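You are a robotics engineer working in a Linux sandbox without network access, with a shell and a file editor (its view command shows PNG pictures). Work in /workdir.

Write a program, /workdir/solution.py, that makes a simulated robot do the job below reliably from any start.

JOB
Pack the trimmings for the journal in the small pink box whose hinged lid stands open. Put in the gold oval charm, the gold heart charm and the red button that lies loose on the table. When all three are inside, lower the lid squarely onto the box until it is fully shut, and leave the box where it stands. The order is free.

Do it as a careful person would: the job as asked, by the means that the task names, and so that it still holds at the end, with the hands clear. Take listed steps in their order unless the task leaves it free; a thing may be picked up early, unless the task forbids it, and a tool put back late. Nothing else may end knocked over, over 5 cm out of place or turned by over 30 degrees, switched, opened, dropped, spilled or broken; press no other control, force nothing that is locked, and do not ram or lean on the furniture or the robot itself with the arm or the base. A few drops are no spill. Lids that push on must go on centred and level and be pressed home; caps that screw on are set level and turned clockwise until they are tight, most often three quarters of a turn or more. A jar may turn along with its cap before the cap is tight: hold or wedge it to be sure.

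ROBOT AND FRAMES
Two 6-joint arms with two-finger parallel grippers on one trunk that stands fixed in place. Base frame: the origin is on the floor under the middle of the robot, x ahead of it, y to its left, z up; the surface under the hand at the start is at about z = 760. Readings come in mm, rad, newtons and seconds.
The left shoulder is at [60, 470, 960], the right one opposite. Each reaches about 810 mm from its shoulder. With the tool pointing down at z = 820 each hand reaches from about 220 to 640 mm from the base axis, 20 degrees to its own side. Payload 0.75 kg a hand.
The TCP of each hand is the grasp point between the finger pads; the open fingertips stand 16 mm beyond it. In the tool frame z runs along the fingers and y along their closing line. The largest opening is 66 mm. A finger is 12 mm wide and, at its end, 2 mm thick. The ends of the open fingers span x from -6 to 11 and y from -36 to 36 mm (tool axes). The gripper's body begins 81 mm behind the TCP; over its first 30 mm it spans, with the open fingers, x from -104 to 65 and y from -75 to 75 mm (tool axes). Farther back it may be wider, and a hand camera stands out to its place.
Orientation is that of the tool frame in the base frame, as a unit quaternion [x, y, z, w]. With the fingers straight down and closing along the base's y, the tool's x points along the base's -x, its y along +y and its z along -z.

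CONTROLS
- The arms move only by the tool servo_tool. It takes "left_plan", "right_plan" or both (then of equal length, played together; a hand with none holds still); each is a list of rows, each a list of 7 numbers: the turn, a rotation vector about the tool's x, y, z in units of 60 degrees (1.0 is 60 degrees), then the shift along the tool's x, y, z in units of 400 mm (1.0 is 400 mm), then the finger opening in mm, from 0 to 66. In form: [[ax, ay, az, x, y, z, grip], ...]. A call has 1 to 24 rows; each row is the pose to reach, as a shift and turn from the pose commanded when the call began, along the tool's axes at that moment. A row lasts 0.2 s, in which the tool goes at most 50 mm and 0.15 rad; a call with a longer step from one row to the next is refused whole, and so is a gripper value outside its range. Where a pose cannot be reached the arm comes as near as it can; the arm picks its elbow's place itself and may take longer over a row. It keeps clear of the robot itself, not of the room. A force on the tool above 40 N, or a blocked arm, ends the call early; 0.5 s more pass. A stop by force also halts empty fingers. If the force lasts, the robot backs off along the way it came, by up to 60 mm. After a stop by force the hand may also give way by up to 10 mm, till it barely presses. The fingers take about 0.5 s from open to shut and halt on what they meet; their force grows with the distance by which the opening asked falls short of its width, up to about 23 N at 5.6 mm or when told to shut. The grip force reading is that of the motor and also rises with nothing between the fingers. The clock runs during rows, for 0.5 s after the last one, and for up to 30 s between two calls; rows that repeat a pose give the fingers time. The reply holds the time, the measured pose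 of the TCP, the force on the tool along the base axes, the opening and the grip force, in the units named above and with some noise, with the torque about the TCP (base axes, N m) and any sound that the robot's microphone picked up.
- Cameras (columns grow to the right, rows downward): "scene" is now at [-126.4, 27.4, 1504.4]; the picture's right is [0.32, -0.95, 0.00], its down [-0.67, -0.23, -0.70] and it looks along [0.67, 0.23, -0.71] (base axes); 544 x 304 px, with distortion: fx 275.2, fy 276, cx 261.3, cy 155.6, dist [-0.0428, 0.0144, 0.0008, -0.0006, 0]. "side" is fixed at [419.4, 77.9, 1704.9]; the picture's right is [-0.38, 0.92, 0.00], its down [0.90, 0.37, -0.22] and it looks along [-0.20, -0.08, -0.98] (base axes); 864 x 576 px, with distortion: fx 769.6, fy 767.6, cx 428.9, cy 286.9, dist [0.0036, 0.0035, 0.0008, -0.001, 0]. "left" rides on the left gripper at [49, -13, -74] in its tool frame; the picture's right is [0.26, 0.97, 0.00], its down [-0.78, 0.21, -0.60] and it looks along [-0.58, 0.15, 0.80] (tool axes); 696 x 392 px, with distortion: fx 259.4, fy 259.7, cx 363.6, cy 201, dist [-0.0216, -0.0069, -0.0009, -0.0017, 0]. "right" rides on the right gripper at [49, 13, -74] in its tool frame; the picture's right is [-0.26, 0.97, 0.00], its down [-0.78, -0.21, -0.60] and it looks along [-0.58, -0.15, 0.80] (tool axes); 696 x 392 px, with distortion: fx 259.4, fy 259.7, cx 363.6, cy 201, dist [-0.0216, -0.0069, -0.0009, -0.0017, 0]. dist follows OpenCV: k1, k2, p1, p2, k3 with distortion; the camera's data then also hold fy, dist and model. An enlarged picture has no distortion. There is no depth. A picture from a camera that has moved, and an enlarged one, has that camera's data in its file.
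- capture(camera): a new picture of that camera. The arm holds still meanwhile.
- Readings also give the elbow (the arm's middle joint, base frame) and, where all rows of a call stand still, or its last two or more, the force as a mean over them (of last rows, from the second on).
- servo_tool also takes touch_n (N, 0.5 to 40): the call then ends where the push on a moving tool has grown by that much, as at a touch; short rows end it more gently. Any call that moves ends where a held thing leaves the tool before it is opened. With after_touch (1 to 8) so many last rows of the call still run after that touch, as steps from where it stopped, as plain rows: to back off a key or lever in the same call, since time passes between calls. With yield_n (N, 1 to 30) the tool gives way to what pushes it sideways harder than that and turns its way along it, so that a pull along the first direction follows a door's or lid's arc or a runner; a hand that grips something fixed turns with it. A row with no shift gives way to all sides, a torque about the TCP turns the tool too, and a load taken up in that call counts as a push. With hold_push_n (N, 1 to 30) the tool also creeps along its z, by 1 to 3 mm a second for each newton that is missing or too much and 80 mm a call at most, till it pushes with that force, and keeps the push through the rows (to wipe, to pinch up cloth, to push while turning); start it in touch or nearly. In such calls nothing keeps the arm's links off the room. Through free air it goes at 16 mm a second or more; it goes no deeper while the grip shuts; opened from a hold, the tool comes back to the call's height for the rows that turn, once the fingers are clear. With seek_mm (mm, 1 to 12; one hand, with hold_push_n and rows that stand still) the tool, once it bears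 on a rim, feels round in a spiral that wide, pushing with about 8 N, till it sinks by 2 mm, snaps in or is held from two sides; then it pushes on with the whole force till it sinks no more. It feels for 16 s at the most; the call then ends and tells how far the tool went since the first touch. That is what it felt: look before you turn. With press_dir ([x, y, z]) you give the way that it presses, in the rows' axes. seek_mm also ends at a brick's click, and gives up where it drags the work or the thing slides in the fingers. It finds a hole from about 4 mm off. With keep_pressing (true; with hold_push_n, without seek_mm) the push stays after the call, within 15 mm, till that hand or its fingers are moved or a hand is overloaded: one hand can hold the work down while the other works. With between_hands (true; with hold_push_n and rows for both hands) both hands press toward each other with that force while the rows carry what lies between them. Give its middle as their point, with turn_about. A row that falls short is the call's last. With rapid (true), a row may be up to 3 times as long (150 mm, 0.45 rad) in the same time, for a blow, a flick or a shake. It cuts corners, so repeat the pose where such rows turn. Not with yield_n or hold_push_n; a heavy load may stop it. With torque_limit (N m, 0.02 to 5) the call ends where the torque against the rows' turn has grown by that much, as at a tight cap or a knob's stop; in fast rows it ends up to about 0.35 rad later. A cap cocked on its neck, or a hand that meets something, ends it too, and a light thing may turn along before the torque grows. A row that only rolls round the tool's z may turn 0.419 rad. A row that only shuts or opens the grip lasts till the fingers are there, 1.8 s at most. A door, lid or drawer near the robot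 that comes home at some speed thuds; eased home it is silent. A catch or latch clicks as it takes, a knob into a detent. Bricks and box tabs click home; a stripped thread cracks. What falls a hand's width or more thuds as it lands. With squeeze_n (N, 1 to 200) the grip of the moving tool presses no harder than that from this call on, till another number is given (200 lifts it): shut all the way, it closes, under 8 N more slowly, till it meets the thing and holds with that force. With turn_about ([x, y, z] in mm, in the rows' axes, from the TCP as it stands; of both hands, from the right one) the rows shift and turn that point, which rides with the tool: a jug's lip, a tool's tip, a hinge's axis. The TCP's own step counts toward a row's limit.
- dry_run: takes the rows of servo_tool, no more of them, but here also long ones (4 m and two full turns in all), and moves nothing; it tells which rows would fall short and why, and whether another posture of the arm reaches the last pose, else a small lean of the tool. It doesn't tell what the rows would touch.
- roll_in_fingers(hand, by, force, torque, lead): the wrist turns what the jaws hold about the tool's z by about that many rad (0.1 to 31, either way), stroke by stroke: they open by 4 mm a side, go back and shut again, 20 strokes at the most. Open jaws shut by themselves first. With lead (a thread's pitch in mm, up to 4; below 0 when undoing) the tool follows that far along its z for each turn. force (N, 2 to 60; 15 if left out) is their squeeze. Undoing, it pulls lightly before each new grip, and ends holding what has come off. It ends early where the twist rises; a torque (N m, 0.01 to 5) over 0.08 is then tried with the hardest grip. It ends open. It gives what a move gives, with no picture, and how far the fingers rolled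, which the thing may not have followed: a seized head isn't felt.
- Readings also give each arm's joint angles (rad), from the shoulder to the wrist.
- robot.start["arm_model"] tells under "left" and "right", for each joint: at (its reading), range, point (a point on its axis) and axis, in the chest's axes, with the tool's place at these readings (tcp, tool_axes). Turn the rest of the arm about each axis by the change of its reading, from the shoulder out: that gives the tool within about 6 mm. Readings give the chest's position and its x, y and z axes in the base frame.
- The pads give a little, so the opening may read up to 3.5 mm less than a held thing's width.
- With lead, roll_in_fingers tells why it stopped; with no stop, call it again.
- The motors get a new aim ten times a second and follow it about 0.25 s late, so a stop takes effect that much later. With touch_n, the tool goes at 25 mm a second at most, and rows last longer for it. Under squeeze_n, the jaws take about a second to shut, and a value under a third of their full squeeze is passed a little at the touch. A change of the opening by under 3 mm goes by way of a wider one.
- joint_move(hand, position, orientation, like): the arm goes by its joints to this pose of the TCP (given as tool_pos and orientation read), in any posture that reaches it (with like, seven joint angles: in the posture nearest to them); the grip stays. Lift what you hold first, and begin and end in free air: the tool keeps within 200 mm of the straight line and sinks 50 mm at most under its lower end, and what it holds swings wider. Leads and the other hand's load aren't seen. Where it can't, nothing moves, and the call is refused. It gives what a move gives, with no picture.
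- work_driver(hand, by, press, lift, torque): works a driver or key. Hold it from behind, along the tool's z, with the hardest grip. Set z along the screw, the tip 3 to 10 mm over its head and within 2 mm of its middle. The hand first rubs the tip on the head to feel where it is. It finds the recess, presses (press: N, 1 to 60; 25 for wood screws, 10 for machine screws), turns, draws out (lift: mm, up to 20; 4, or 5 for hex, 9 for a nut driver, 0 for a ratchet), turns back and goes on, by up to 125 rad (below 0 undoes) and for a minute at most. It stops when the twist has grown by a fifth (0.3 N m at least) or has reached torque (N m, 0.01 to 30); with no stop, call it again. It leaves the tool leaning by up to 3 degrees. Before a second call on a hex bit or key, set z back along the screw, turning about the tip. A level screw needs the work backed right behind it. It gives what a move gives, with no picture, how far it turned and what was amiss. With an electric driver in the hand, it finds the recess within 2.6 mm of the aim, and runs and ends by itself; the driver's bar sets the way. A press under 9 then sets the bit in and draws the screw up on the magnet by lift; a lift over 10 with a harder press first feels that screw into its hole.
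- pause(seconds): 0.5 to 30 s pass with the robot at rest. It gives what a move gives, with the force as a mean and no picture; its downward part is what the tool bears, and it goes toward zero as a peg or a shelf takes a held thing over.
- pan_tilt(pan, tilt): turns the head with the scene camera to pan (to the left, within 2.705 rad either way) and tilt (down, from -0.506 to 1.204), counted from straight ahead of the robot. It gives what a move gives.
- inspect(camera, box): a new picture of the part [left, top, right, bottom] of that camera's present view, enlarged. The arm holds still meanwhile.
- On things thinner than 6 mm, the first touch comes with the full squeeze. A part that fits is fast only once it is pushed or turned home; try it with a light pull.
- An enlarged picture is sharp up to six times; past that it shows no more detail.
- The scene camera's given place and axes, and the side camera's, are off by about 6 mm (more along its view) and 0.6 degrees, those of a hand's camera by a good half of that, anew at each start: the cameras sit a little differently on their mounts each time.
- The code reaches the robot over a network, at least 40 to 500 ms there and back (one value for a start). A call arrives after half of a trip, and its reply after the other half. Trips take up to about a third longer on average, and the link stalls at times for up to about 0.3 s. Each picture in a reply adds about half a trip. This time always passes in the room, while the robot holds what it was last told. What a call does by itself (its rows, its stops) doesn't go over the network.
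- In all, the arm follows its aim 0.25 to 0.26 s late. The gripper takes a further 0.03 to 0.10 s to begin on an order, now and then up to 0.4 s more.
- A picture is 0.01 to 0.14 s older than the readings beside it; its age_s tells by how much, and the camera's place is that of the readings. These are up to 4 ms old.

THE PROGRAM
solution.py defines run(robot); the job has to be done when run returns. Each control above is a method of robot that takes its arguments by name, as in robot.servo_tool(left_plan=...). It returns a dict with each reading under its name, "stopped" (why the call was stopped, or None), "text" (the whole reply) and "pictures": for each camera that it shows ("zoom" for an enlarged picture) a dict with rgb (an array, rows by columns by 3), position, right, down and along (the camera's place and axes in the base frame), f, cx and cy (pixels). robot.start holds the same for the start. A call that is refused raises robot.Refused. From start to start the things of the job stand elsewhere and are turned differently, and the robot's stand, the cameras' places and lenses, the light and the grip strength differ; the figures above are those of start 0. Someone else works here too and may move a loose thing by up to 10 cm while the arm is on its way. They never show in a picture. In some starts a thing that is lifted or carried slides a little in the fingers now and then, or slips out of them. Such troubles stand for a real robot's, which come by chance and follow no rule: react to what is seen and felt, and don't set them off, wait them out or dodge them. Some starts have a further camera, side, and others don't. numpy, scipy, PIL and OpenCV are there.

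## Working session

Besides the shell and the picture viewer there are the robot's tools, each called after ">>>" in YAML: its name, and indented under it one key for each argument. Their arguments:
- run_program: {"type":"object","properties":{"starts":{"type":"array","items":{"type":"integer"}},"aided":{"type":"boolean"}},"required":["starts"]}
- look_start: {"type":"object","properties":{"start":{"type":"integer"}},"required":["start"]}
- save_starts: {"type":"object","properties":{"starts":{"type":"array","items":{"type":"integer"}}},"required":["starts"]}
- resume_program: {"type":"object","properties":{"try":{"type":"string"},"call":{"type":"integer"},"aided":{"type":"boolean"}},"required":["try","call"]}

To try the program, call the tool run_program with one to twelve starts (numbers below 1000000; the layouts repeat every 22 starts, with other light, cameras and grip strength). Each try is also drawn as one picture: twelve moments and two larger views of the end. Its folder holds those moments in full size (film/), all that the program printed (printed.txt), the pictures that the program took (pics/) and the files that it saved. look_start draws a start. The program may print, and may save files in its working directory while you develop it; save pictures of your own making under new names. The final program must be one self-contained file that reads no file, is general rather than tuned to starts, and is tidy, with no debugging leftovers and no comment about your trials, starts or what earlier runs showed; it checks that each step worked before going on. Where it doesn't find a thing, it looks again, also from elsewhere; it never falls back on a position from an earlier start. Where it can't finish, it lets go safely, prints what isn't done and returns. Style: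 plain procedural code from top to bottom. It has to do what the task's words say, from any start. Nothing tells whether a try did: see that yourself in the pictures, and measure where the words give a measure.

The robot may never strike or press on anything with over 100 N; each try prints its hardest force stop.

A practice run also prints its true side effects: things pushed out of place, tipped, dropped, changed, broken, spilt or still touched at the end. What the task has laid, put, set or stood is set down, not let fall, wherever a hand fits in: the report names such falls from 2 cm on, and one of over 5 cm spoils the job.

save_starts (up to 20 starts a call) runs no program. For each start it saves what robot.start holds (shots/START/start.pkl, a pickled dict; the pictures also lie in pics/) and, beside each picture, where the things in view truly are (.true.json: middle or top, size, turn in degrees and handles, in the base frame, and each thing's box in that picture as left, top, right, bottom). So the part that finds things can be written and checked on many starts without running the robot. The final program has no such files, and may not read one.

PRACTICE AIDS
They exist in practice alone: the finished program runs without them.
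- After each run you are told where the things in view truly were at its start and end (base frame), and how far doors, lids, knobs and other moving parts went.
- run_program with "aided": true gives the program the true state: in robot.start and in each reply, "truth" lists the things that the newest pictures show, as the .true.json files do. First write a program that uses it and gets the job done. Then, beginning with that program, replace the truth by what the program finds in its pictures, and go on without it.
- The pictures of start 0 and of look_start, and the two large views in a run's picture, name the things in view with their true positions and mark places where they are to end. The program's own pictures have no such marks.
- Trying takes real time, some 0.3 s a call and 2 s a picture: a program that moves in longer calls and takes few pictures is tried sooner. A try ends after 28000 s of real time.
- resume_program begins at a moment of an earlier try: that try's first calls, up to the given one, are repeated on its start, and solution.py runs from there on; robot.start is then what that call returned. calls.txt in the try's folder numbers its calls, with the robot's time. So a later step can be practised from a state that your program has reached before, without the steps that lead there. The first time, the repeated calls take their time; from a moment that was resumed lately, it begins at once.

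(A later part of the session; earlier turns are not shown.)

```bash
cd /workdir && wc -l src/*.py && cat src/a_head.py src/b_motion.py
```

```text
  205 src/a_head.py
  169 src/b_motion.py
  350 src/c_vision.py
  289 src/d_plan.py
  447 src/e_steps.py
 1460 total
"""Put the two gold charms and the red button into the pink box, then lower its lid.

The head camera finds the box. Its known shape then serves as a gauge: each hand picture of it
refines both its place and the zero errors of that arm's joints. Lengths are in mm, angles in rad.
A pose is a pair (TCP position, tool axes as columns). The box's own frame has its origin on the
table under its middle, x along the hinge, y toward the hinge and z up.
"""
from functools import cache
from itertools import product

import cv2
import numpy as np
from scipy.ndimage import map_coordinates
from scipy.sparse.csgraph import dijkstra
from scipy.spatial.transform import Rotation

DEG = np.pi / 180
UP = np.array([0.0, 0.0, 1.0])
TABLE = 760.0

# The arms. The left one mirrors the right one in its three rolling joints.
HANDS = ("left", "right")
OTHER = {"left": "right", "right": "left"}
MIRROR = {"left": -1, "right": 1}
SHOULDER = {"left": np.array([60.0, 470, 960]), "right": np.array([60.0, -470, 960])}
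UPPER_ARM, FOREARM, HAND_LENGTH, CRANK = 305.9, 300.0, 199.7, 0.1961
JOINT_LOW = np.array([-2.6, -1.2, 0.50, -1.9, 0.30, -2.9])
JOINT_HIGH = np.array([2.6, 1.16, 2.80, 1.9, 2.05, 2.9])
PLATFORM = np.array([[-400.0, -640, 700], [178, 640, 835]])

# The gripper, in the tool frame. A finger section is (z, x from, x to, y from, y to), with y
# counted outward from half the opening; the edges are those that the hand camera sees in outline.
TIP = np.array([3.0, 0, 16])
TIPS_TOGETHER = 4
FINGER = np.array([(16, -2, 9, 0, 2), (-23, -16, 17, 3, 19), (-33, -20, 23, 4, 22), (-42, -24, 29, 4, 23),
                   (-50, -26, 31, 4, 23), (-62, -26, 30, 4, 23), (-78, -26, 30, 4, 23)], float)
FINGER_EDGES = [((14.9, 15.5, -15), (8.6, 2.05, 16), 14), ((8.6, 0, 16), (-1.1, 0, 16), 5),
                ((-1.1, 0, 16), (-19.6, 5.1, -35), 18)]
CAMERA = {"left": np.array([48.7, -12.9, -74.2]), "right": np.array([48.7, 12.9, -74.2])}
GRIPPER_BODY = [((-27, -76, -108), (27, 76, -77)), ((-36, -45, -108), (36, 45, -77)), ((30, -26, -96), (65, 26, -72)),
                ((-116, -30, -145), (-30, 30, -102)), ((-34, -36, -240), (34, 36, -108))]

# The box and its lid (as it lies when shut), as lowest and highest corners in the box's frame.
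BODY = np.array([[-60, -42.5, 0], [60, 42.5, 35.5]])
LID = np.array([[-60, -50.5, 36.5], [60, 42.7, 41.5]])
HINGE = np.array([0, 44.5, 36])
WALL = 4.0
WALLS = np.array([[BODY[0], (-56, 42.5, 35.5)], [BODY[0], (60, -38.5, 35.5)],
                  [(56, -42.5, 0), BODY[1]], [(-60, 38.5, 0), BODY[1]]])
LID_LENGTH = 95.0
LID_OPEN, LID_TIPPED, LID_FALLS, LID_SHUT = 105 * DEG, 80 * DEG, 58 * DEG, 2.5 * DEG

# The trimmings: colour, length and width of the ellipse that matches the outline, and the outline's waviness.
TRIMMINGS = {"oval charm": ("gold", (27.7, 18.5), 0.01), "heart charm": ("gold", (25.3, 20.2), 0.135),
             "button": ("red", (21.7, 20.8), 0.02)}
THICK = 3.0

# Heights over the table: for looking, for free travel, and for a carried thing, which stays low in case it slips.
LOOK_HEIGHT, SAFE_HEIGHT, OVER_RIM, OVER_TABLE = 165, 150, 44, 18

# Costs of plans: of sliding a thing out first, of handing it on by way of the table, of tipping the lid forward
# to get behind the box, and of a plan too tight to try.
SLIDE_COST, RELAY_COST, TIPPING_COST, TOO_TIGHT = 3, 10, 14, 45
MOST_SETBACKS = 12

# Places in the vector of estimates: joint zero errors, the box (x, y, z, yaw) and the lid's angle.
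ZEROS = {"left": slice(0, 6), "right": slice(6, 12)}
BOX = slice(12, 17)
ZERO_SPREAD = np.array([0.8, 0.6, 0.8, 2.6, 1.6, 2.6]) * DEG


class Setback(Exception):
    """A step did not work out; the caller looks again and retries."""


# ---------------------------------------------------------------- geometry

def turned(axes, angles):
    return Rotation.from_euler(axes, angles).as_matrix()


def spun(vector):
    return Rotation.from_rotvec(vector).as_matrix()


def length(vectors):
    return np.linalg.norm(vectors, axis=-1)


def lattice(*axes):
    return np.array(list(product(*axes)), float)


def ring(middle, radius, count=8):
    angles = np.arange(count) * 2 * np.pi / count
    return middle + radius * np.c_[np.cos(angles), np.sin(angles), np.zeros(count)]


def forward(hand, q):
    """The pose at these joint angles."""
    m = MIRROR[hand]
    upper, fore = turned("ZY", [[m * q[0], q[1] + CRANK], [m * q[0], q[1] + q[2]]])
    axes = fore @ turned("ZYZ", [m * q[3], q[4], m * q[5]])
    return SHOULDER[hand] + UPPER_ARM * upper[:, 2] + FOREARM * fore[:, 2] + HAND_LENGTH * axes[:, 2], axes


def inverse(hand, pose):
    """Joint angles for a pose or a stack of poses; out of reach, the elbow comes out straight."""
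    at, axes = pose
    m = MIRROR[hand]
    x, y, z = (at - HAND_LENGTH * axes[..., 2] - SHOULDER[hand]).T
    heading = np.arctan2(y, x)
    cosine = (x * x + y * y + z * z - UPPER_ARM ** 2 - FOREARM ** 2) / (2 * UPPER_ARM * FOREARM)
    bend = np.arccos(np.clip(cosine, -1, 1))
    lean = np.arctan2(np.hypot(x, y), z) - np.arctan2(FOREARM * np.sin(bend), UPPER_ARM + FOREARM * np.cos(bend))
    w = np.swapaxes(turned("ZY", np.stack([heading, lean + bend], -1)), -1, -2) @ axes
    return np.stack([m * heading, lean - CRANK, bend + CRANK, m * np.arctan2(w[..., 1, 2], w[..., 0, 2]),
                     np.arccos(np.clip(w[..., 2, 2], -1, 1)), m * np.arctan2(w[..., 2, 1], -w[..., 2, 0])], -1)


def in_range(q, slack=0.0):
    slack = slack * np.array([1, 0.3, 1, 1, 1, 1])
    return np.all((q > JOINT_LOW - slack) & (q < JOINT_HIGH + slack), axis=-1)


def tip_of(pose):
    return pose[0] + pose[1] @ TIP


def tip_at(point, axes):
    return point - axes @ TIP, axes


def backed(pose, rise):
    """The pose drawn back along the fingers till it is that much higher."""
    at, axes = pose
    return at + axes[..., 2] * rise / axes[..., 2:, 2], axes


def box_axes(box):
    c, s = np.cos(box[3]), np.sin(box[3])
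    return np.array([[c, -s, 0], [s, c, 0], [0, 0, 1]])


def to_box(box, points):
    return (points - box[:3]) @ box_axes(box)


def from_box(box, points):
    return points @ box_axes(box).T + box[:3]


def rebased(pose, old_box, new_box):
    """A pose that was planned for one place of the box, carried over to another."""
    return from_box(new_box, to_box(old_box, pose[0])), box_axes(new_box) @ box_axes(old_box).T @ pose[1]


def swung(points, angle):
    """Points in the box's frame, carried along with the lid as it opens by that angle."""
    c, s = np.cos(angle), np.sin(angle)
    return (points - HINGE) @ np.array([[1, 0, 0], [0, c, -s], [0, s, c]]) + HINGE


def over_floor(box, point):
    return bool(np.all(np.abs(to_box(box, point)[:2]) < BODY[1, :2] - WALL))


def gap_to(points, low, high):
    return length(np.maximum(np.maximum(low - points, points - high), 0))


@cache
def gripper_points(opening):
    """Points on the gripper's skin, in the tool frame."""
    points = []
    for z in np.arange(FINGER[0, 0], FINGER[-1, 0], -5):
        x0, x1, y0, y1 = [np.interp(-z, -FINGER[:, 0], FINGER[:, k]) for k in range(1, 5)]
        ys = np.array([y0, y1]) + opening / 2
        points.append(lattice(np.linspace(x0, x1, int((x1 - x0) / 10) + 2), np.r_[ys, -ys], [z]))
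    for low, high in GRIPPER_BODY:
        block = lattice(*[np.linspace(a, b, int((b - a) / 14) + 2) for a, b in zip(low, high)])
        points.append(block[np.any((block == low) | (block == high), axis=1)])
    return np.vstack(points)


def clearance(box, pose, skin, avoid=()):
    """The gripper's least distance from the box, the robot's platform, the desk's litter and places to avoid."""
    world = skin @ pose[1].T + pose[0]
    points = to_box(box, world)
    gaps = [gap_to(world, *PLATFORM) - 15, np.where(skin[:, 2] < -60, points[:, 2] - 20, np.inf),
            gap_to(swung(points, -box[4]), *LID)] + [gap_to(points, *wall) for wall in WALLS]
    for place in avoid:
        offset = world - place
        gaps.append(np.hypot(np.maximum(length(offset[:, :2]) - 11, 0), np.maximum(offset[:, 2], 0)))
    return float(np.min(np.min(gaps, axis=0) - 0.02 * (TIP[2] - skin[:, 2])))


def in_sight(box, eye, points):
    """Whether the lines from an eye to these points pass clear of the box's walls and lid."""
    clear = True
    for (low, high), angle in zip([LID, *WALLS], [box[4], 0, 0, 0, 0]):
        a, b = swung(to_box(box, eye), -angle), swung(to_box(box, points), -angle)
        t0, t1 = (low - a) / (b - a + 1e-9), (high - a) / (b - a + 1e-9)
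        clear = clear & (np.minimum(t0, t1).max(axis=-1) > np.minimum(np.maximum(t0, t1).min(axis=-1), 1))
    return clear
# ---------------------------------------------------------------- moving the arms

def read_pose(job, hand):
    reading = job["reading"]
    return np.array(reading[hand + "_tool_pos"], float), Rotation.from_quat(reading[hand + "_orientation"]).as_matrix()


def joints(job, hand):
    """The arm's joint angles, corrected for their zero errors."""
    return inverse(hand, read_pose(job, hand)) + job["est"][ZEROS[hand]]


def pose_now(job, hand):
    return forward(hand, joints(job, hand))


def height_of(job, pose):
    return tip_of(pose)[2] - job["est"][BOX][2]


def upward_force(job, hand):
    return job["reading"][hand + "_force"][2]


def holds_thing(job, hand):
    return job["grip"][hand] == 0 and 10 < job["reading"][hand + "_grip_width"] < 32


def command(job, hand, aims, grips):
    """Send commanded poses and openings, cut into steps that a row may take."""
    steps, (at, axes) = [], job["aim"][hand]
    for (next_at, next_axes), grip in zip(aims, grips):
        turn = Rotation.from_matrix(axes.T @ next_axes).as_rotvec()
        count = int(max(length(next_at - at) / 48, length(turn) / 0.145)) + 1
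        steps += [(at + (next_at - at) * t, axes @ spun(turn * t), grip) for t in np.arange(1, count + 1) / count]
        at, axes = next_at, next_axes
    while steps:
        part, steps = steps[:20], steps[20:]
        at, axes = job["aim"][hand]
        rows = [np.r_[Rotation.from_matrix(axes.T @ a).as_rotvec() / (60 * DEG), (p - at) @ axes / 400, g].tolist()
                for p, a, g in part]
        reply = job["reading"] = job["robot"].servo_tool(**{hand + "_plan": rows})
        job["aim"][hand], job["grip"][hand] = part[-1][:2], part[-1][2]
        if reply["stopped"] or "out of reach" in reply["text"]:
            job["aim"][hand] = read_pose(job, hand)
            job["way"][hand] = np.zeros(6)
            raise Setback(f"the {hand} arm stopped short: {reply['stopped'] or 'out of reach'}")


def friction_lead(q, way):
    """How far each joint's command has to lead it, to keep it moving this way against friction and weight."""
    reach = (UPPER_ARM * np.sin(q[1] + CRANK) + FOREARM * np.sin(q[1] + q[2])) / 500 - 1
    sag = np.array([0, -13 - 36 * reach, 2 + 15 * reach, 0, -3, 0])
    friction = np.array([2.5, 19 + 8 * reach, 7, 2, 4, 3.5])
    return (sag + friction * way) / 1000


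def follow(job, hand, poses, grips=None):
    """Lead the hand through these poses, one to a row, starting from where it has truly got to."""
    zeros = job["est"][ZEROS[hand]]
    q, way = joints(job, hand), job["way"][hand]
    surplus = inverse(hand, job["aim"][hand]) + zeros - q - friction_lead(q, way)
    grips = list(np.broadcast_to(job["grip"][hand] if grips is None else grips, len(poses)))
    aims = []
    for pose in poses:
        goal = inverse(hand, pose)
        turns_back = (np.abs(goal - q) > 0.001) & (np.sign(goal - q) != way)
        way = np.where(turns_back, np.sign(goal - q), way)
        surplus = np.where(turns_back, 0, surplus)
        aims.append(forward(hand, goal - zeros + friction_lead(goal, way) + surplus))
        q = goal
    job["way"][hand] = way
    command(job, hand, aims + aims[-1:] * 2, grips + grips[-1:] * 2)


def straight(start, goal, step):
    turn = Rotation.from_matrix(start[1].T @ goal[1]).as_rotvec()
    count = int(max(length(goal[0] - start[0]), 200 * length(turn)) / step) + 1
    return [(start[0] + (goal[0] - start[0]) * t, start[1] @ spun(turn * t)) for t in np.arange(1, count + 1) / count]


def sweep(hand, start, goal):
    """Poses evenly spaced in the joints, lifted where the fingertips would sag on the way."""
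    q0, q1 = inverse(hand, start), inverse(hand, goal)
    count = int(np.max(np.abs(q1 - q0) / [0.06, 0.07, 0.1, 0.12, 0.1, 0.12])) + 1
    poses = []
    for t in np.arange(1, count + 1) / count:
        pose = forward(hand, q0 + (q1 - q0) * t)
        sag = (1 - t) * tip_of(start)[2] + t * tip_of(goal)[2] - tip_of(pose)[2]
        poses.append(backed(pose, max(sag, 0)))
    return poses


def glide(job, hand, goal, step=12, grip=None):
    follow(job, hand, straight(pose_now(job, hand), goal, step), grip)


def home_in(job, hand, goal):
    """Glide slowly to a pose, and again if the hand comes to rest to one side of it."""
    for _ in range(3):
        glide(job, hand, goal, 8)
        if length((pose_now(job, hand)[0] - goal[0])[:2]) < 2.5:
            return


def set_grip(job, hand, opening):
    command(job, hand, [job["aim"][hand]] * 3, [opening] * 3)


def raised(job, hand, pose, height):
    """The pose drawn back along the fingers till their tips are that high over the table, or as high as can be."""
    poses = [backed(pose, by) for by in np.arange(height - height_of(job, pose), 0, -10)]
    return next((higher for higher in poses if in_range(inverse(hand, higher), 0.12)), pose)


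def rise(job, hand, height):
    goal = raised(job, hand, pose_now(job, hand), height)
    for _ in range(2):
        if pose_now(job, hand)[0][2] < goal[0][2] - 5:
            glide(job, hand, goal, 15)


def travel(job, hand, goal, grip=None):
    """Go to a pose in free air, crossing at the least height that clears the box."""
    skin = gripper_points(max(job["reading"][hand + "_grip_width"], grip or 0))
    start = pose_now(job, hand)
    for height in range(SAFE_HEIGHT, 260, 15):
        ends = [raised(job, hand, pose, height) for pose in (start, goal)]
        if all(clearance(job["est"][BOX], pose, skin) > 14 for pose in [ends[0]] + sweep(hand, *ends)):
            rise(job, hand, height)
            follow(job, hand, sweep(hand, pose_now(job, hand), ends[1]), grip)
            if height > height_of(job, goal) + 1:
                glide(job, hand, goal, 15)
            return
    raise Setback(f"the {hand} hand has no clear way")


def park(job, hand, outward=55 * DEG):
    """Fold the arm up to its own side of the box, clear of the other arm and of the head camera's view."""
    dx, dy = (job["est"][BOX][:3] - SHOULDER[hand])[:2]
    waist = np.clip(MIRROR[hand] * np.arctan2(dy, dx) - outward, -1.7, 0)
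    q = np.array([waist, -0.3, 1.95, 0, np.pi - 1.65, 0])
    if np.max(np.abs(joints(job, hand) - q)) > 0.2:
        rise(job, hand, 170)
        follow(job, hand, sweep(hand, pose_now(job, hand), forward(hand, q)))


def nudge(job, hand, shift):
    at, axes = job["aim"][hand]
    command(job, hand, [(at + shift, axes)] * 2, [job["grip"][hand]] * 2)


def touch_down(job, hand):
    """Sink in small steps till the hand no longer follows and the force rises, then ease off to a light touch."""
    floor, friction = read_pose(job, hand)[0][2] - 18, 0
    for _ in range(20):
        before = read_pose(job, hand)[0][2]
        nudge(job, hand, (-1.5 if upward_force(job, hand) > 2 else -3) * UP)
        height = read_pose(job, hand)[0][2]
        if before - height > 0.8:
            friction = min(upward_force(job, hand), 9)
        elif upward_force(job, hand) > max(friction + 2, 8.5):
            for _ in range(3):
                if upward_force(job, hand) > 5:
                    nudge(job, hand, (upward_force(job, hand) - 1) / 3 * UP)
            return
        if height < floor:
            break
    raise Setback("the fingertips felt nothing under them")
```

```bash
cd /workdir && cat src/c_vision.py
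```

```text
# ---------------------------------------------------------------- pictures

def project(view, points, distort=True):
    x, y, z = np.moveaxis((points - view["at"]) @ view["axes"], -1, 0)
    x, y = x / np.maximum(z, 1), y / np.maximum(z, 1)
    if distort:
        k1, k2, p1, p2 = view["dist"][:4]
        r2 = np.minimum(x * x + y * y, 3.5)
        bulge = 1 + k1 * r2 + k2 * r2 * r2 + np.clip(2 * (p1 * y + p2 * x), -0.1, 0.1)
        x, y = x * bulge + p2 * r2, y * bulge + p1 * r2
    return np.stack([x, y], -1) * view["focal"] + view["centre"]


def on_plane(view, pixels, z):
    """Where the rays through these pixels come down to a height."""
    flat = (np.reshape(pixels, (-1, 1, 2)) - view["centre"]) / view["focal"]
    flat = cv2.undistortPoints(flat, np.eye(3), view["dist"])[:, 0]
    rays = np.c_[flat, np.ones(len(flat))] @ view["axes"].T
    return view["at"] + rays * (z - view["at"][2]) / np.minimum(rays[:, 2:], -0.01)


def sample(image, pixels, outside=0.0):
    return map_coordinates(image, [pixels[..., 1], pixels[..., 0]], order=1, cval=outside)


def bare_view(picture):
    return {"rgb": cv2.GaussianBlur(picture["rgb"].astype(np.float32), (0, 0), 0.7),
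            "at": np.array(picture["position"], float),
            "axes": Rotation.from_matrix(np.c_[picture["right"], picture["down"], picture["along"]]).as_matrix(),
            "focal": np.array([picture["f"], picture.get("fy", picture["f"])]),
            "centre": np.array([picture["cx"], picture["cy"]]),
            "dist": np.array(picture.get("dist", np.zeros(5)), float),
            "free": np.ones(picture["rgb"].shape[:2], np.float32)}


def mounted(view, hand, error):
    """The view as from the hand camera's place in the tool frame; error is the mount's turn and shift."""
    axes = turned("ZYZ", [MIRROR[hand] * 14.82 * DEG, -36.63 * DEG, np.pi / 2])
    return dict(view, at=CAMERA[hand] + error[3:], axes=spun(error[:3]) @ axes)


def free_of_fingers(tool_view, opening):
    covered = np.zeros(tool_view["rgb"].shape[:2], np.uint8)
    for side, k in product((-1, 1), range(len(FINGER) - 1)):
        corners = np.vstack([lattice(s[1:3], side * (s[3:] + opening / 2), s[:1]) for s in FINGER[k:k + 2]])
        cv2.fillConvexPoly(covered, cv2.convexHull(project(tool_view, corners, False).astype(np.int32)), 1)
    return 1 - cv2.dilate(covered, np.ones((5, 5), np.uint8)).astype(np.float32)


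def make_view(job, camera, picture):
    """A picture with its colour cast taken out, its hues, and the best known place of its camera."""
    view = bare_view(picture)
    if camera not in job["cast"]:
        pixels = view["rgb"].reshape(-1, 3) + 1
        ratios = np.log(pixels / pixels[:, 1:2])
        grey = (np.abs(ratios).max(axis=1) < 0.22) & (pixels[:, 1] > 45) & (pixels[:, 1] < 170)
        job["cast"][camera] = np.exp(np.median(ratios[grey], axis=0)) if grey.any() else 1.0
    view["rgb"] = view["rgb"] / job["cast"][camera]
    red, green, blue = np.log(cv2.split(view["rgb"] + 6))
    view.update(camera=camera, redness=red - green, yellowness=green - blue)
    if camera in HANDS:
        nominal = mounted(view, camera, np.zeros(6))
        tool_axes = view["axes"] @ nominal["axes"].T
        view["joints"] = inverse(camera, (view["at"] - tool_axes @ nominal["at"], tool_axes))
        view["opening"] = job["reading"][camera + "_grip_width"]
        place_camera(job, view)
    return view


def place_camera(job, view):
    hand = view["camera"]
    at, axes = view["pose"] = forward(hand, view["joints"] + job["est"][ZEROS[hand]])
    actual = mounted(view, hand, job["mount"][hand])
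    view.update(at=at + axes @ actual["at"], axes=axes @ actual["axes"], free=free_of_fingers(actual, view["opening"]))


def snap(job, camera):
    return make_view(job, camera, job["robot"].capture(camera=camera)["pictures"][camera])


def zoom(job, view, place, radius):
    """An enlarged view of the surroundings of a place, or None if the camera does not face it."""
    middle = project(view, place)
    size = np.array(view["rgb"].shape[1::-1])
    half = radius * view["focal"] / length(place - view["at"]) * [1, 0.75]
    low, high = np.clip(middle - half, 0, size - 1), np.clip(middle + half, 0, size - 1)
    if np.any(high - low < half):
        return None
    reply = job["robot"].inspect(camera=view["camera"], box=[int(v) for v in np.r_[low, high]])
    return make_view(job, view["camera"], reply["pictures"]["zoom"])


def find_edges(signal, pixels, normals, reach, ratio):
    """Along each normal, the steepest drop of the signal to under that ratio of it, and the size of the drop."""
    steps = np.arange(-reach - 3, reach + 3.1, 0.5)
    values = sample(signal, pixels[:, None] + normals[:, None] * steps[:, None])
    drops = values[:, 4:-8] - values[:, 8:-4]
    valid = np.where(values[:, 12:] < ratio * values[:, :-12], drops, 0)
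    rows, best = np.arange(len(pixels)), np.clip(valid.argmax(axis=1), 1, drops.shape[1] - 2)
    before, peak, after = [drops[rows, best + k] for k in (-1, 0, 1)]
    between = np.clip((after - before) / np.maximum(2 * peak - before - after, 1e-3) / 2, -1, 1)
    return pixels + normals * (steps[6 + best] + between / 2)[:, None], valid[rows, best]


def fit_edges(locate, found, normals, x, prior, noise):
    """Robust least squares: adjust x till locate(x) lies on the edges found. Gives x, its covariance and the misses."""
    def misses(y):
        return np.sum((locate(y) - found) * normals, axis=1)
    stiffness = np.linalg.inv(prior)
    for _ in range(5):
        miss = misses(x)
        slopes = np.array([misses(x + step) - miss for step in 1e-5 * np.eye(len(x))]) / 1e-5
        weighted = slopes / (noise ** 2 + miss ** 2)
        covariance = np.linalg.inv(stiffness + weighted @ slopes.T)
        x = x - covariance @ (stiffness @ x + weighted @ miss)
    return x, covariance, misses(x)


def fit_mount(views, hand):
    """How the hand camera truly sits, from the outline of the wide-open fingers in these views."""
    points, ahead = [], []
    for side, (a, b, count) in product((-1, 1), FINGER_EDGES):
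        line = (np.linspace(a, b, count + 2) + [0, 33, 0])[::side] * [1, side, 1]
        points.append(line[1:-1])
        ahead.append(line[2:])
    points, nominal = np.vstack(points), mounted(views[0], hand, np.zeros(6))
    along = project(nominal, np.vstack(ahead)) - project(nominal, points)
    normals = along[:, ::-1] * [-1, 1] / length(along)[:, None]
    greys = [np.sqrt(view["rgb"].mean(axis=2)) for view in views]
    shifts = lattice(*[range(-11, 12)] * 3)
    pixels = project(nominal, points - shifts[:, None])
    contrast = sum(np.clip(sample(g, pixels + 2 * normals) - sample(g, pixels - 2 * normals), 0, 1.5) for g in greys)
    error = np.r_[0, 0, 0, shifts[contrast.sum(axis=1).argmax()]]
    for reach in (5, 3, 2):
        pixels = project(mounted(nominal, hand, error), points)
        found, drops = map(np.concatenate, zip(*[find_edges(g, pixels, -normals, reach, 1) for g in greys]))
        which = np.nonzero(drops > 0.3)[0]
        seen = which % len(points)
        error = fit_edges(lambda x: project(mounted(nominal, hand, x), points[seen]), found[which], normals[seen],
                          error, np.diag([0.005] * 3 + [3.0] * 3) ** 2, reach / 4)[0]
    return error


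# ---------------------------------------------------------------- seeing the box

def rounded(low, high, radius, bevel):
    """Corner points of a block with rounded upright edges and bevelled level ones."""
    points = []
    for angle, (inset, drop) in product((0, np.pi / 4, np.pi / 2), ((1, 0), (0.3, 0.3), (0, 1))):
        out = radius - inset * bevel
        corner = (high - low) / 2 - [radius - out * np.cos(angle), radius - out * np.sin(angle), drop * bevel]
        points.append((low + high) / 2 + corner * lattice((-1, 1), (-1, 1), (-1, 1)))
    return np.vstack(points)


BODY_CORNERS, LID_CORNERS = rounded(*BODY, 3.9, 1.0), rounded(*LID, 1.8, 1.8)


def box_corners(box, change=np.zeros(7)):
    """Corner points of body and lid, after a small turn, shift and swing of the lid."""
    corners = from_box(box, np.array([BODY_CORNERS, swung(LID_CORNERS, box[4] + change[6])]))
    return (corners - box[:3]) @ spun(change[:3]).T + box[:3] + change[3:6]


def silhouette(view, corners, border=0, scale=1.0):
    image = np.zeros(np.int32(np.array(view["free"].shape) * scale) + 2 * border, np.float32)
    for solid in project(view, corners, False):
        cv2.fillConvexPoly(image, cv2.convexHull(np.int32(np.round(solid * scale + border))), 1)
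    return image


def pink_mask(view):
    red, yellow = view["redness"], view["yellowness"]
    return (red > 0.13) & (red < 0.85) & (yellow > -0.1) & (yellow < 0.08 + 0.35 * red)


def pink_share(view, corners):
    """How much of the box's silhouette is pink."""
    shape = silhouette(view, corners) * view["free"]
    return np.sum(shape * pink_mask(view)) / max(shape.sum(), 1)


def best_shift(view, votes, box, border):
    """The shift in pixels that lays the box's silhouette on the most pink, and its score; votes is at half size."""
    scores = cv2.matchTemplate(silhouette(view, box_corners(box), border, 0.5), votes, cv2.TM_CCORR)
    _, score, _, where = cv2.minMaxLoc(scores)
    return 2 * (border - np.array(where)), score


def pink_votes(view):
    rows, columns = view["free"].shape
    return cv2.resize(np.where(pink_mask(view), view["free"], -view["free"]), (columns // 2, rows // 2))


def outline_points(view, corners):
    """Points along the box's outline, as weights of its corner points, with their outward normals in the picture."""
    flat = np.float32(project(view, corners, False))
    count, weights, normals = flat.shape[1], [], []
    for k in (0, 1):
        hull, other = cv2.convexHull(flat[k], returnPoints=False)[:, 0], cv2.convexHull(flat[1 - k])
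        for i, j in zip(hull, np.roll(hull, -1)):
            side = flat[k, j] - flat[k, i]
            parts = int(min(length(side) / 4, length(corners[k, j] - corners[k, i]) / 3))
            for t in (np.arange(parts) + 0.5) / max(parts, 1):
                normal = np.array([side[1], -side[0]]) / length(side)
                beyond = project(view, corners[k, i] * (1 - t) + corners[k, j] * t, False) + 2 * normal
                if cv2.pointPolygonTest(other, beyond.tolist(), True) < -3:
                    weights.append(np.bincount([k * count + i, k * count + j], [1 - t, t], 2 * count))
                    normals.append(normal)
    return np.reshape(weights, (-1, 2 * count)), np.reshape(normals, (-1, 2))


def fit_box(view, box, prior, shift=0):
    """Fit the box's outline to the edges of the pink. Gives the change (see box_corners), its covariance,
    and the share of the outline in view that fits, which is None if too little of it is in view."""
    signal = view["rgb"] @ np.float32([1, -1.6, 0.6])
    free = cv2.erode(view["free"], np.ones((9, 9), np.uint8), borderValue=0)
    change = np.zeros(7)
    for reach in (14, 10, 6, 4, 3, 2):
        corners = box_corners(box, change)
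        weights, normals = outline_points(view, corners)
        pixels = project(view, weights @ corners.reshape(-1, 3)) + shift
        shown, shift = sample(free, pixels) > 0.5, 0
        if shown.sum() < 25:
            return change, prior, None
        found, drops = find_edges(signal, pixels, normals, reach, 0.4)
        good = shown & (drops > 3) & (sample(free, found) > 0.5)
        change, covariance, misses = fit_edges(
            lambda x: project(view, weights[good] @ box_corners(box, x).reshape(-1, 3)),
            found[good], normals[good], change, prior, reach / 3)
    return change, covariance, np.sum(np.abs(misses) < 1.2) / shown.sum()


def search_box(view, near, lid_angles):
    """The box that best explains the pink about a place, whichever way it stands, and how well it does (0 to 1)."""
    votes, guesses, results = pink_votes(view), [], []
    for yaw, angle in product(np.arange(0, 360, 12) * DEG, lid_angles):
        shift, score = best_shift(view, votes, np.r_[near, yaw, angle], 50)
        middle = on_plane(view, project(view, near + 40 * UP) + shift, near[2] + 40)[0]
        guesses.append((score, np.r_[middle[:2], near[2], yaw, angle]))
    for _, box in sorted(guesses, key=lambda guess: -guess[0])[:8]:
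        change, _, share = fit_box(view, box, np.diag([0.01, 0.01, 0.2, 20, 20, 2, 0.05]) ** 2)
        results.append(((share or 0) * pink_share(view, box_corners(box, change)), box + change[[3, 4, 5, 2, 6]]))
    return max(results, key=lambda result: result[0])


def lid_angle(view, box):
    """The angle of the lid, roughly, at which the box's silhouette best covers the pink in a view."""
    votes = pink_votes(view)
    return max(np.linspace(0, LID_OPEN, 15), key=lambda angle: (
        best_shift(view, votes, np.r_[box[:4], angle], 8)[1] - 30 * abs(angle - box[4])))


def gauge(job, view, loose=False):
    """Refine the box's place and the arm's joint zeros from a hand view (a Kalman update); loose allows for a box
    or lid that has moved. False if the box is not where it was taken to be, None if the view does not tell."""
    hand, est, cov = view["camera"], job["est"].copy(), job["cov"].copy()
    cov[BOX, BOX] += np.diag([12, 12, 0, 0.1, 0.12] if loose else [0.5, 0.5, 0, 0.005, 0.01]) ** 2
    trial = dict(job, est=est)
    shift = best_shift(view, pink_votes(view), est[BOX], 30)[0] if loose else 0
    for shift in (shift, 0):
        box, (at, axes) = est[BOX], view["pose"]
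        lever = np.eye(7, 6)
        lever[3:6, :3] = np.cross(np.eye(3), box[:3] - at).T
        moved = [forward(hand, view["joints"] + est[ZEROS[hand]] + step) for step in 1e-5 * np.eye(6)]
        twists = np.array([np.r_[Rotation.from_matrix(a @ axes.T).as_rotvec(), p - at] for p, a in moved]).T / 1e-5
        effect = np.zeros((7, len(est)))
        effect[:, ZEROS[hand]] = -lever @ twists
        effect[[3, 4, 5, 2, 6], BOX] = np.eye(5)
        prior = effect @ cov @ effect.T + lever @ np.diag([0.004] * 3 + [0.9] * 3) ** 2 @ lever.T
        change, covariance, share = fit_box(view, box, prior, shift)
        if share is None or share < 0.55 or change @ np.linalg.solve(prior, change) > 45:
            place_camera(job, view)
            return None if share is None else False
        gain = cov @ effect.T @ np.linalg.inv(prior)
        est += gain @ change
        place_camera(trial, view)
    job["est"], job["cov"] = est, cov - gain @ (prior - covariance) @ gain.T
    return True


# ---------------------------------------------------------------- seeing the trimmings

def measure_patch(job, view, contour):
    """A patch of the picture as a flat thing on the table or on the box's floor: its middle and outline, the sizes of
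    the matching ellipse, how much the outline waves about that, and the size of a pixel there."""
    box = job["est"][BOX]
    z = box[2] + THICK - 0.5
    if over_floor(box, on_plane(view, contour.mean(axis=0), z + WALL)[0]):
        z += WALL
    outline = np.float32(on_plane(view, contour, z)[:, :2])
    m = cv2.moments(outline - outline[0])
    area = max(m["m00"], 1e-6)
    middle = outline[0] + np.array([m["m10"], m["m01"]]) / area
    spread, axes = np.linalg.eigh([[m["mu20"], m["mu11"]], [m["mu11"], m["mu02"]]])
    sizes = 4 * np.sqrt(np.maximum(spread / area, 1e-6))
    grain = np.sqrt(area / cv2.contourArea(contour))
    return {"at": np.r_[middle, z], "outline": outline - middle, "sizes": sizes[::-1] + grain, "grain": grain,
            "waviness": length(2 * (outline - middle) @ axes / sizes).std()}


def spot_things(job, view):
    """The trimmings that a view shows whole, by name."""
    red, yellow, grey = view["redness"], view["yellowness"], view["rgb"].mean(axis=2)
    gold = (yellow > 0.22) & (yellow > 1.1 * red) & (red > -0.03)
    rosy = (yellow < 0.1 + 0.35 * red) & (yellow > -0.2)
    box, best = job["est"][BOX], {}
    of_box = pink_mask(view) & (cv2.dilate(silhouette(view, box_corners(box)), np.ones((15, 15))) > 0)
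    glare = (grey > 1.3 * cv2.medianBlur(np.uint8(np.clip(grey, 0, 255)), 101) + 15) & ~of_box
    plain = (np.hypot(red, yellow) < 0.2) | of_box
    free = cv2.erode(view["free"], np.ones((3, 3), np.uint8), borderValue=0)
    masks = [("gold", gold & (yellow > 0.42), 0), ("gold", gold, 0), ("gold", (gold | glare) & (red < 0.4), 1),
             ("red", rosy & (red > 1.0), 0), ("red", rosy & (red > 0.72), 0), ("red", rosy & (red > 0.25), 2),
             ("red", rosy & (red > 0.25) & ~of_box | glare, 1)]
    for colour, mask, doubt in masks:
        mask = cv2.morphologyEx(np.uint8(mask), cv2.MORPH_OPEN, np.ones((2, 2), np.uint8), anchor=(-1, -1))
        for contour in cv2.findContours(mask, cv2.RETR_EXTERNAL, cv2.CHAIN_APPROX_NONE)[0]:
            if not 35 < cv2.contourArea(contour) < 6000 or sample(free, contour[:, 0]).mean() < 0.92:
                continue
            thing = measure_patch(job, view, contour)
            if thing["waviness"] > 0.22 or length(thing["at"] - box[:3]) > 480:
                continue
            patch = cv2.drawContours(np.zeros_like(mask), [contour], 0, 1, -1)
            if colour == "red" and np.mean((rosy & (red > 0.25))[patch > 0]) < 0.25:
                continue
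            around = cv2.dilate(patch, np.ones((13, 13))) > cv2.dilate(patch, np.ones((7, 7)))
            contrast = np.log((view["rgb"][patch > 0].mean(axis=0) + 6) / (view["rgb"][around].mean(axis=0) + 6))
            rim = thing["at"] + 1.1 * np.pad(thing["outline"], ((0, 0), (0, 1)))
            if plain[around].mean() < 0.7 or length(contrast) < 0.3 or in_sight(box, view["at"], rim).mean() < 0.9:
                continue
            for name, (its_colour, sizes, waviness) in TRIMMINGS.items():
                misfit = (doubt + np.sum(((thing["sizes"] - sizes) / (1.8 + 0.6 * thing["grain"])) ** 2)
                          + ((thing["waviness"] - np.hypot(waviness, 0.03 * thing["grain"])) / 0.03) ** 2)
                if its_colour == colour and misfit < best.get(name, {"misfit": 6})["misfit"]:
                    best[name] = dict(thing, misfit=misfit)
    names = sorted(best, key=lambda name: best[name]["misfit"])
    return {name: best[name] for k, name in enumerate(names)
            if all(length(best[name]["at"] - best[other]["at"]) > 8 for other in names[:k])}


def litter_edges(job, view, place):
    """Points on the table round a place where a view shows sharp edges, other than those of box and trimmings."""
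    box = job["est"][BOX]
    shade = np.log(cv2.GaussianBlur(view["rgb"].mean(axis=2), (0, 0), 1) + 10)
    table = cv2.erode(view["free"] * (1 - silhouette(view, box_corners(box))), np.ones((17, 17)))
    points = lattice(place[0] + np.arange(-120, 121, 3), place[1] + np.arange(-120, 121, 3), box[2:3])
    points = points[gap_to(to_box(box, points), *BODY) > 20]
    for thing in job["things"].values():
        points = points[length(points - thing["at"]) > 20]
    return points[sample(np.hypot(*np.gradient(shade)) * table, project(view, points)) > 0.052]
```

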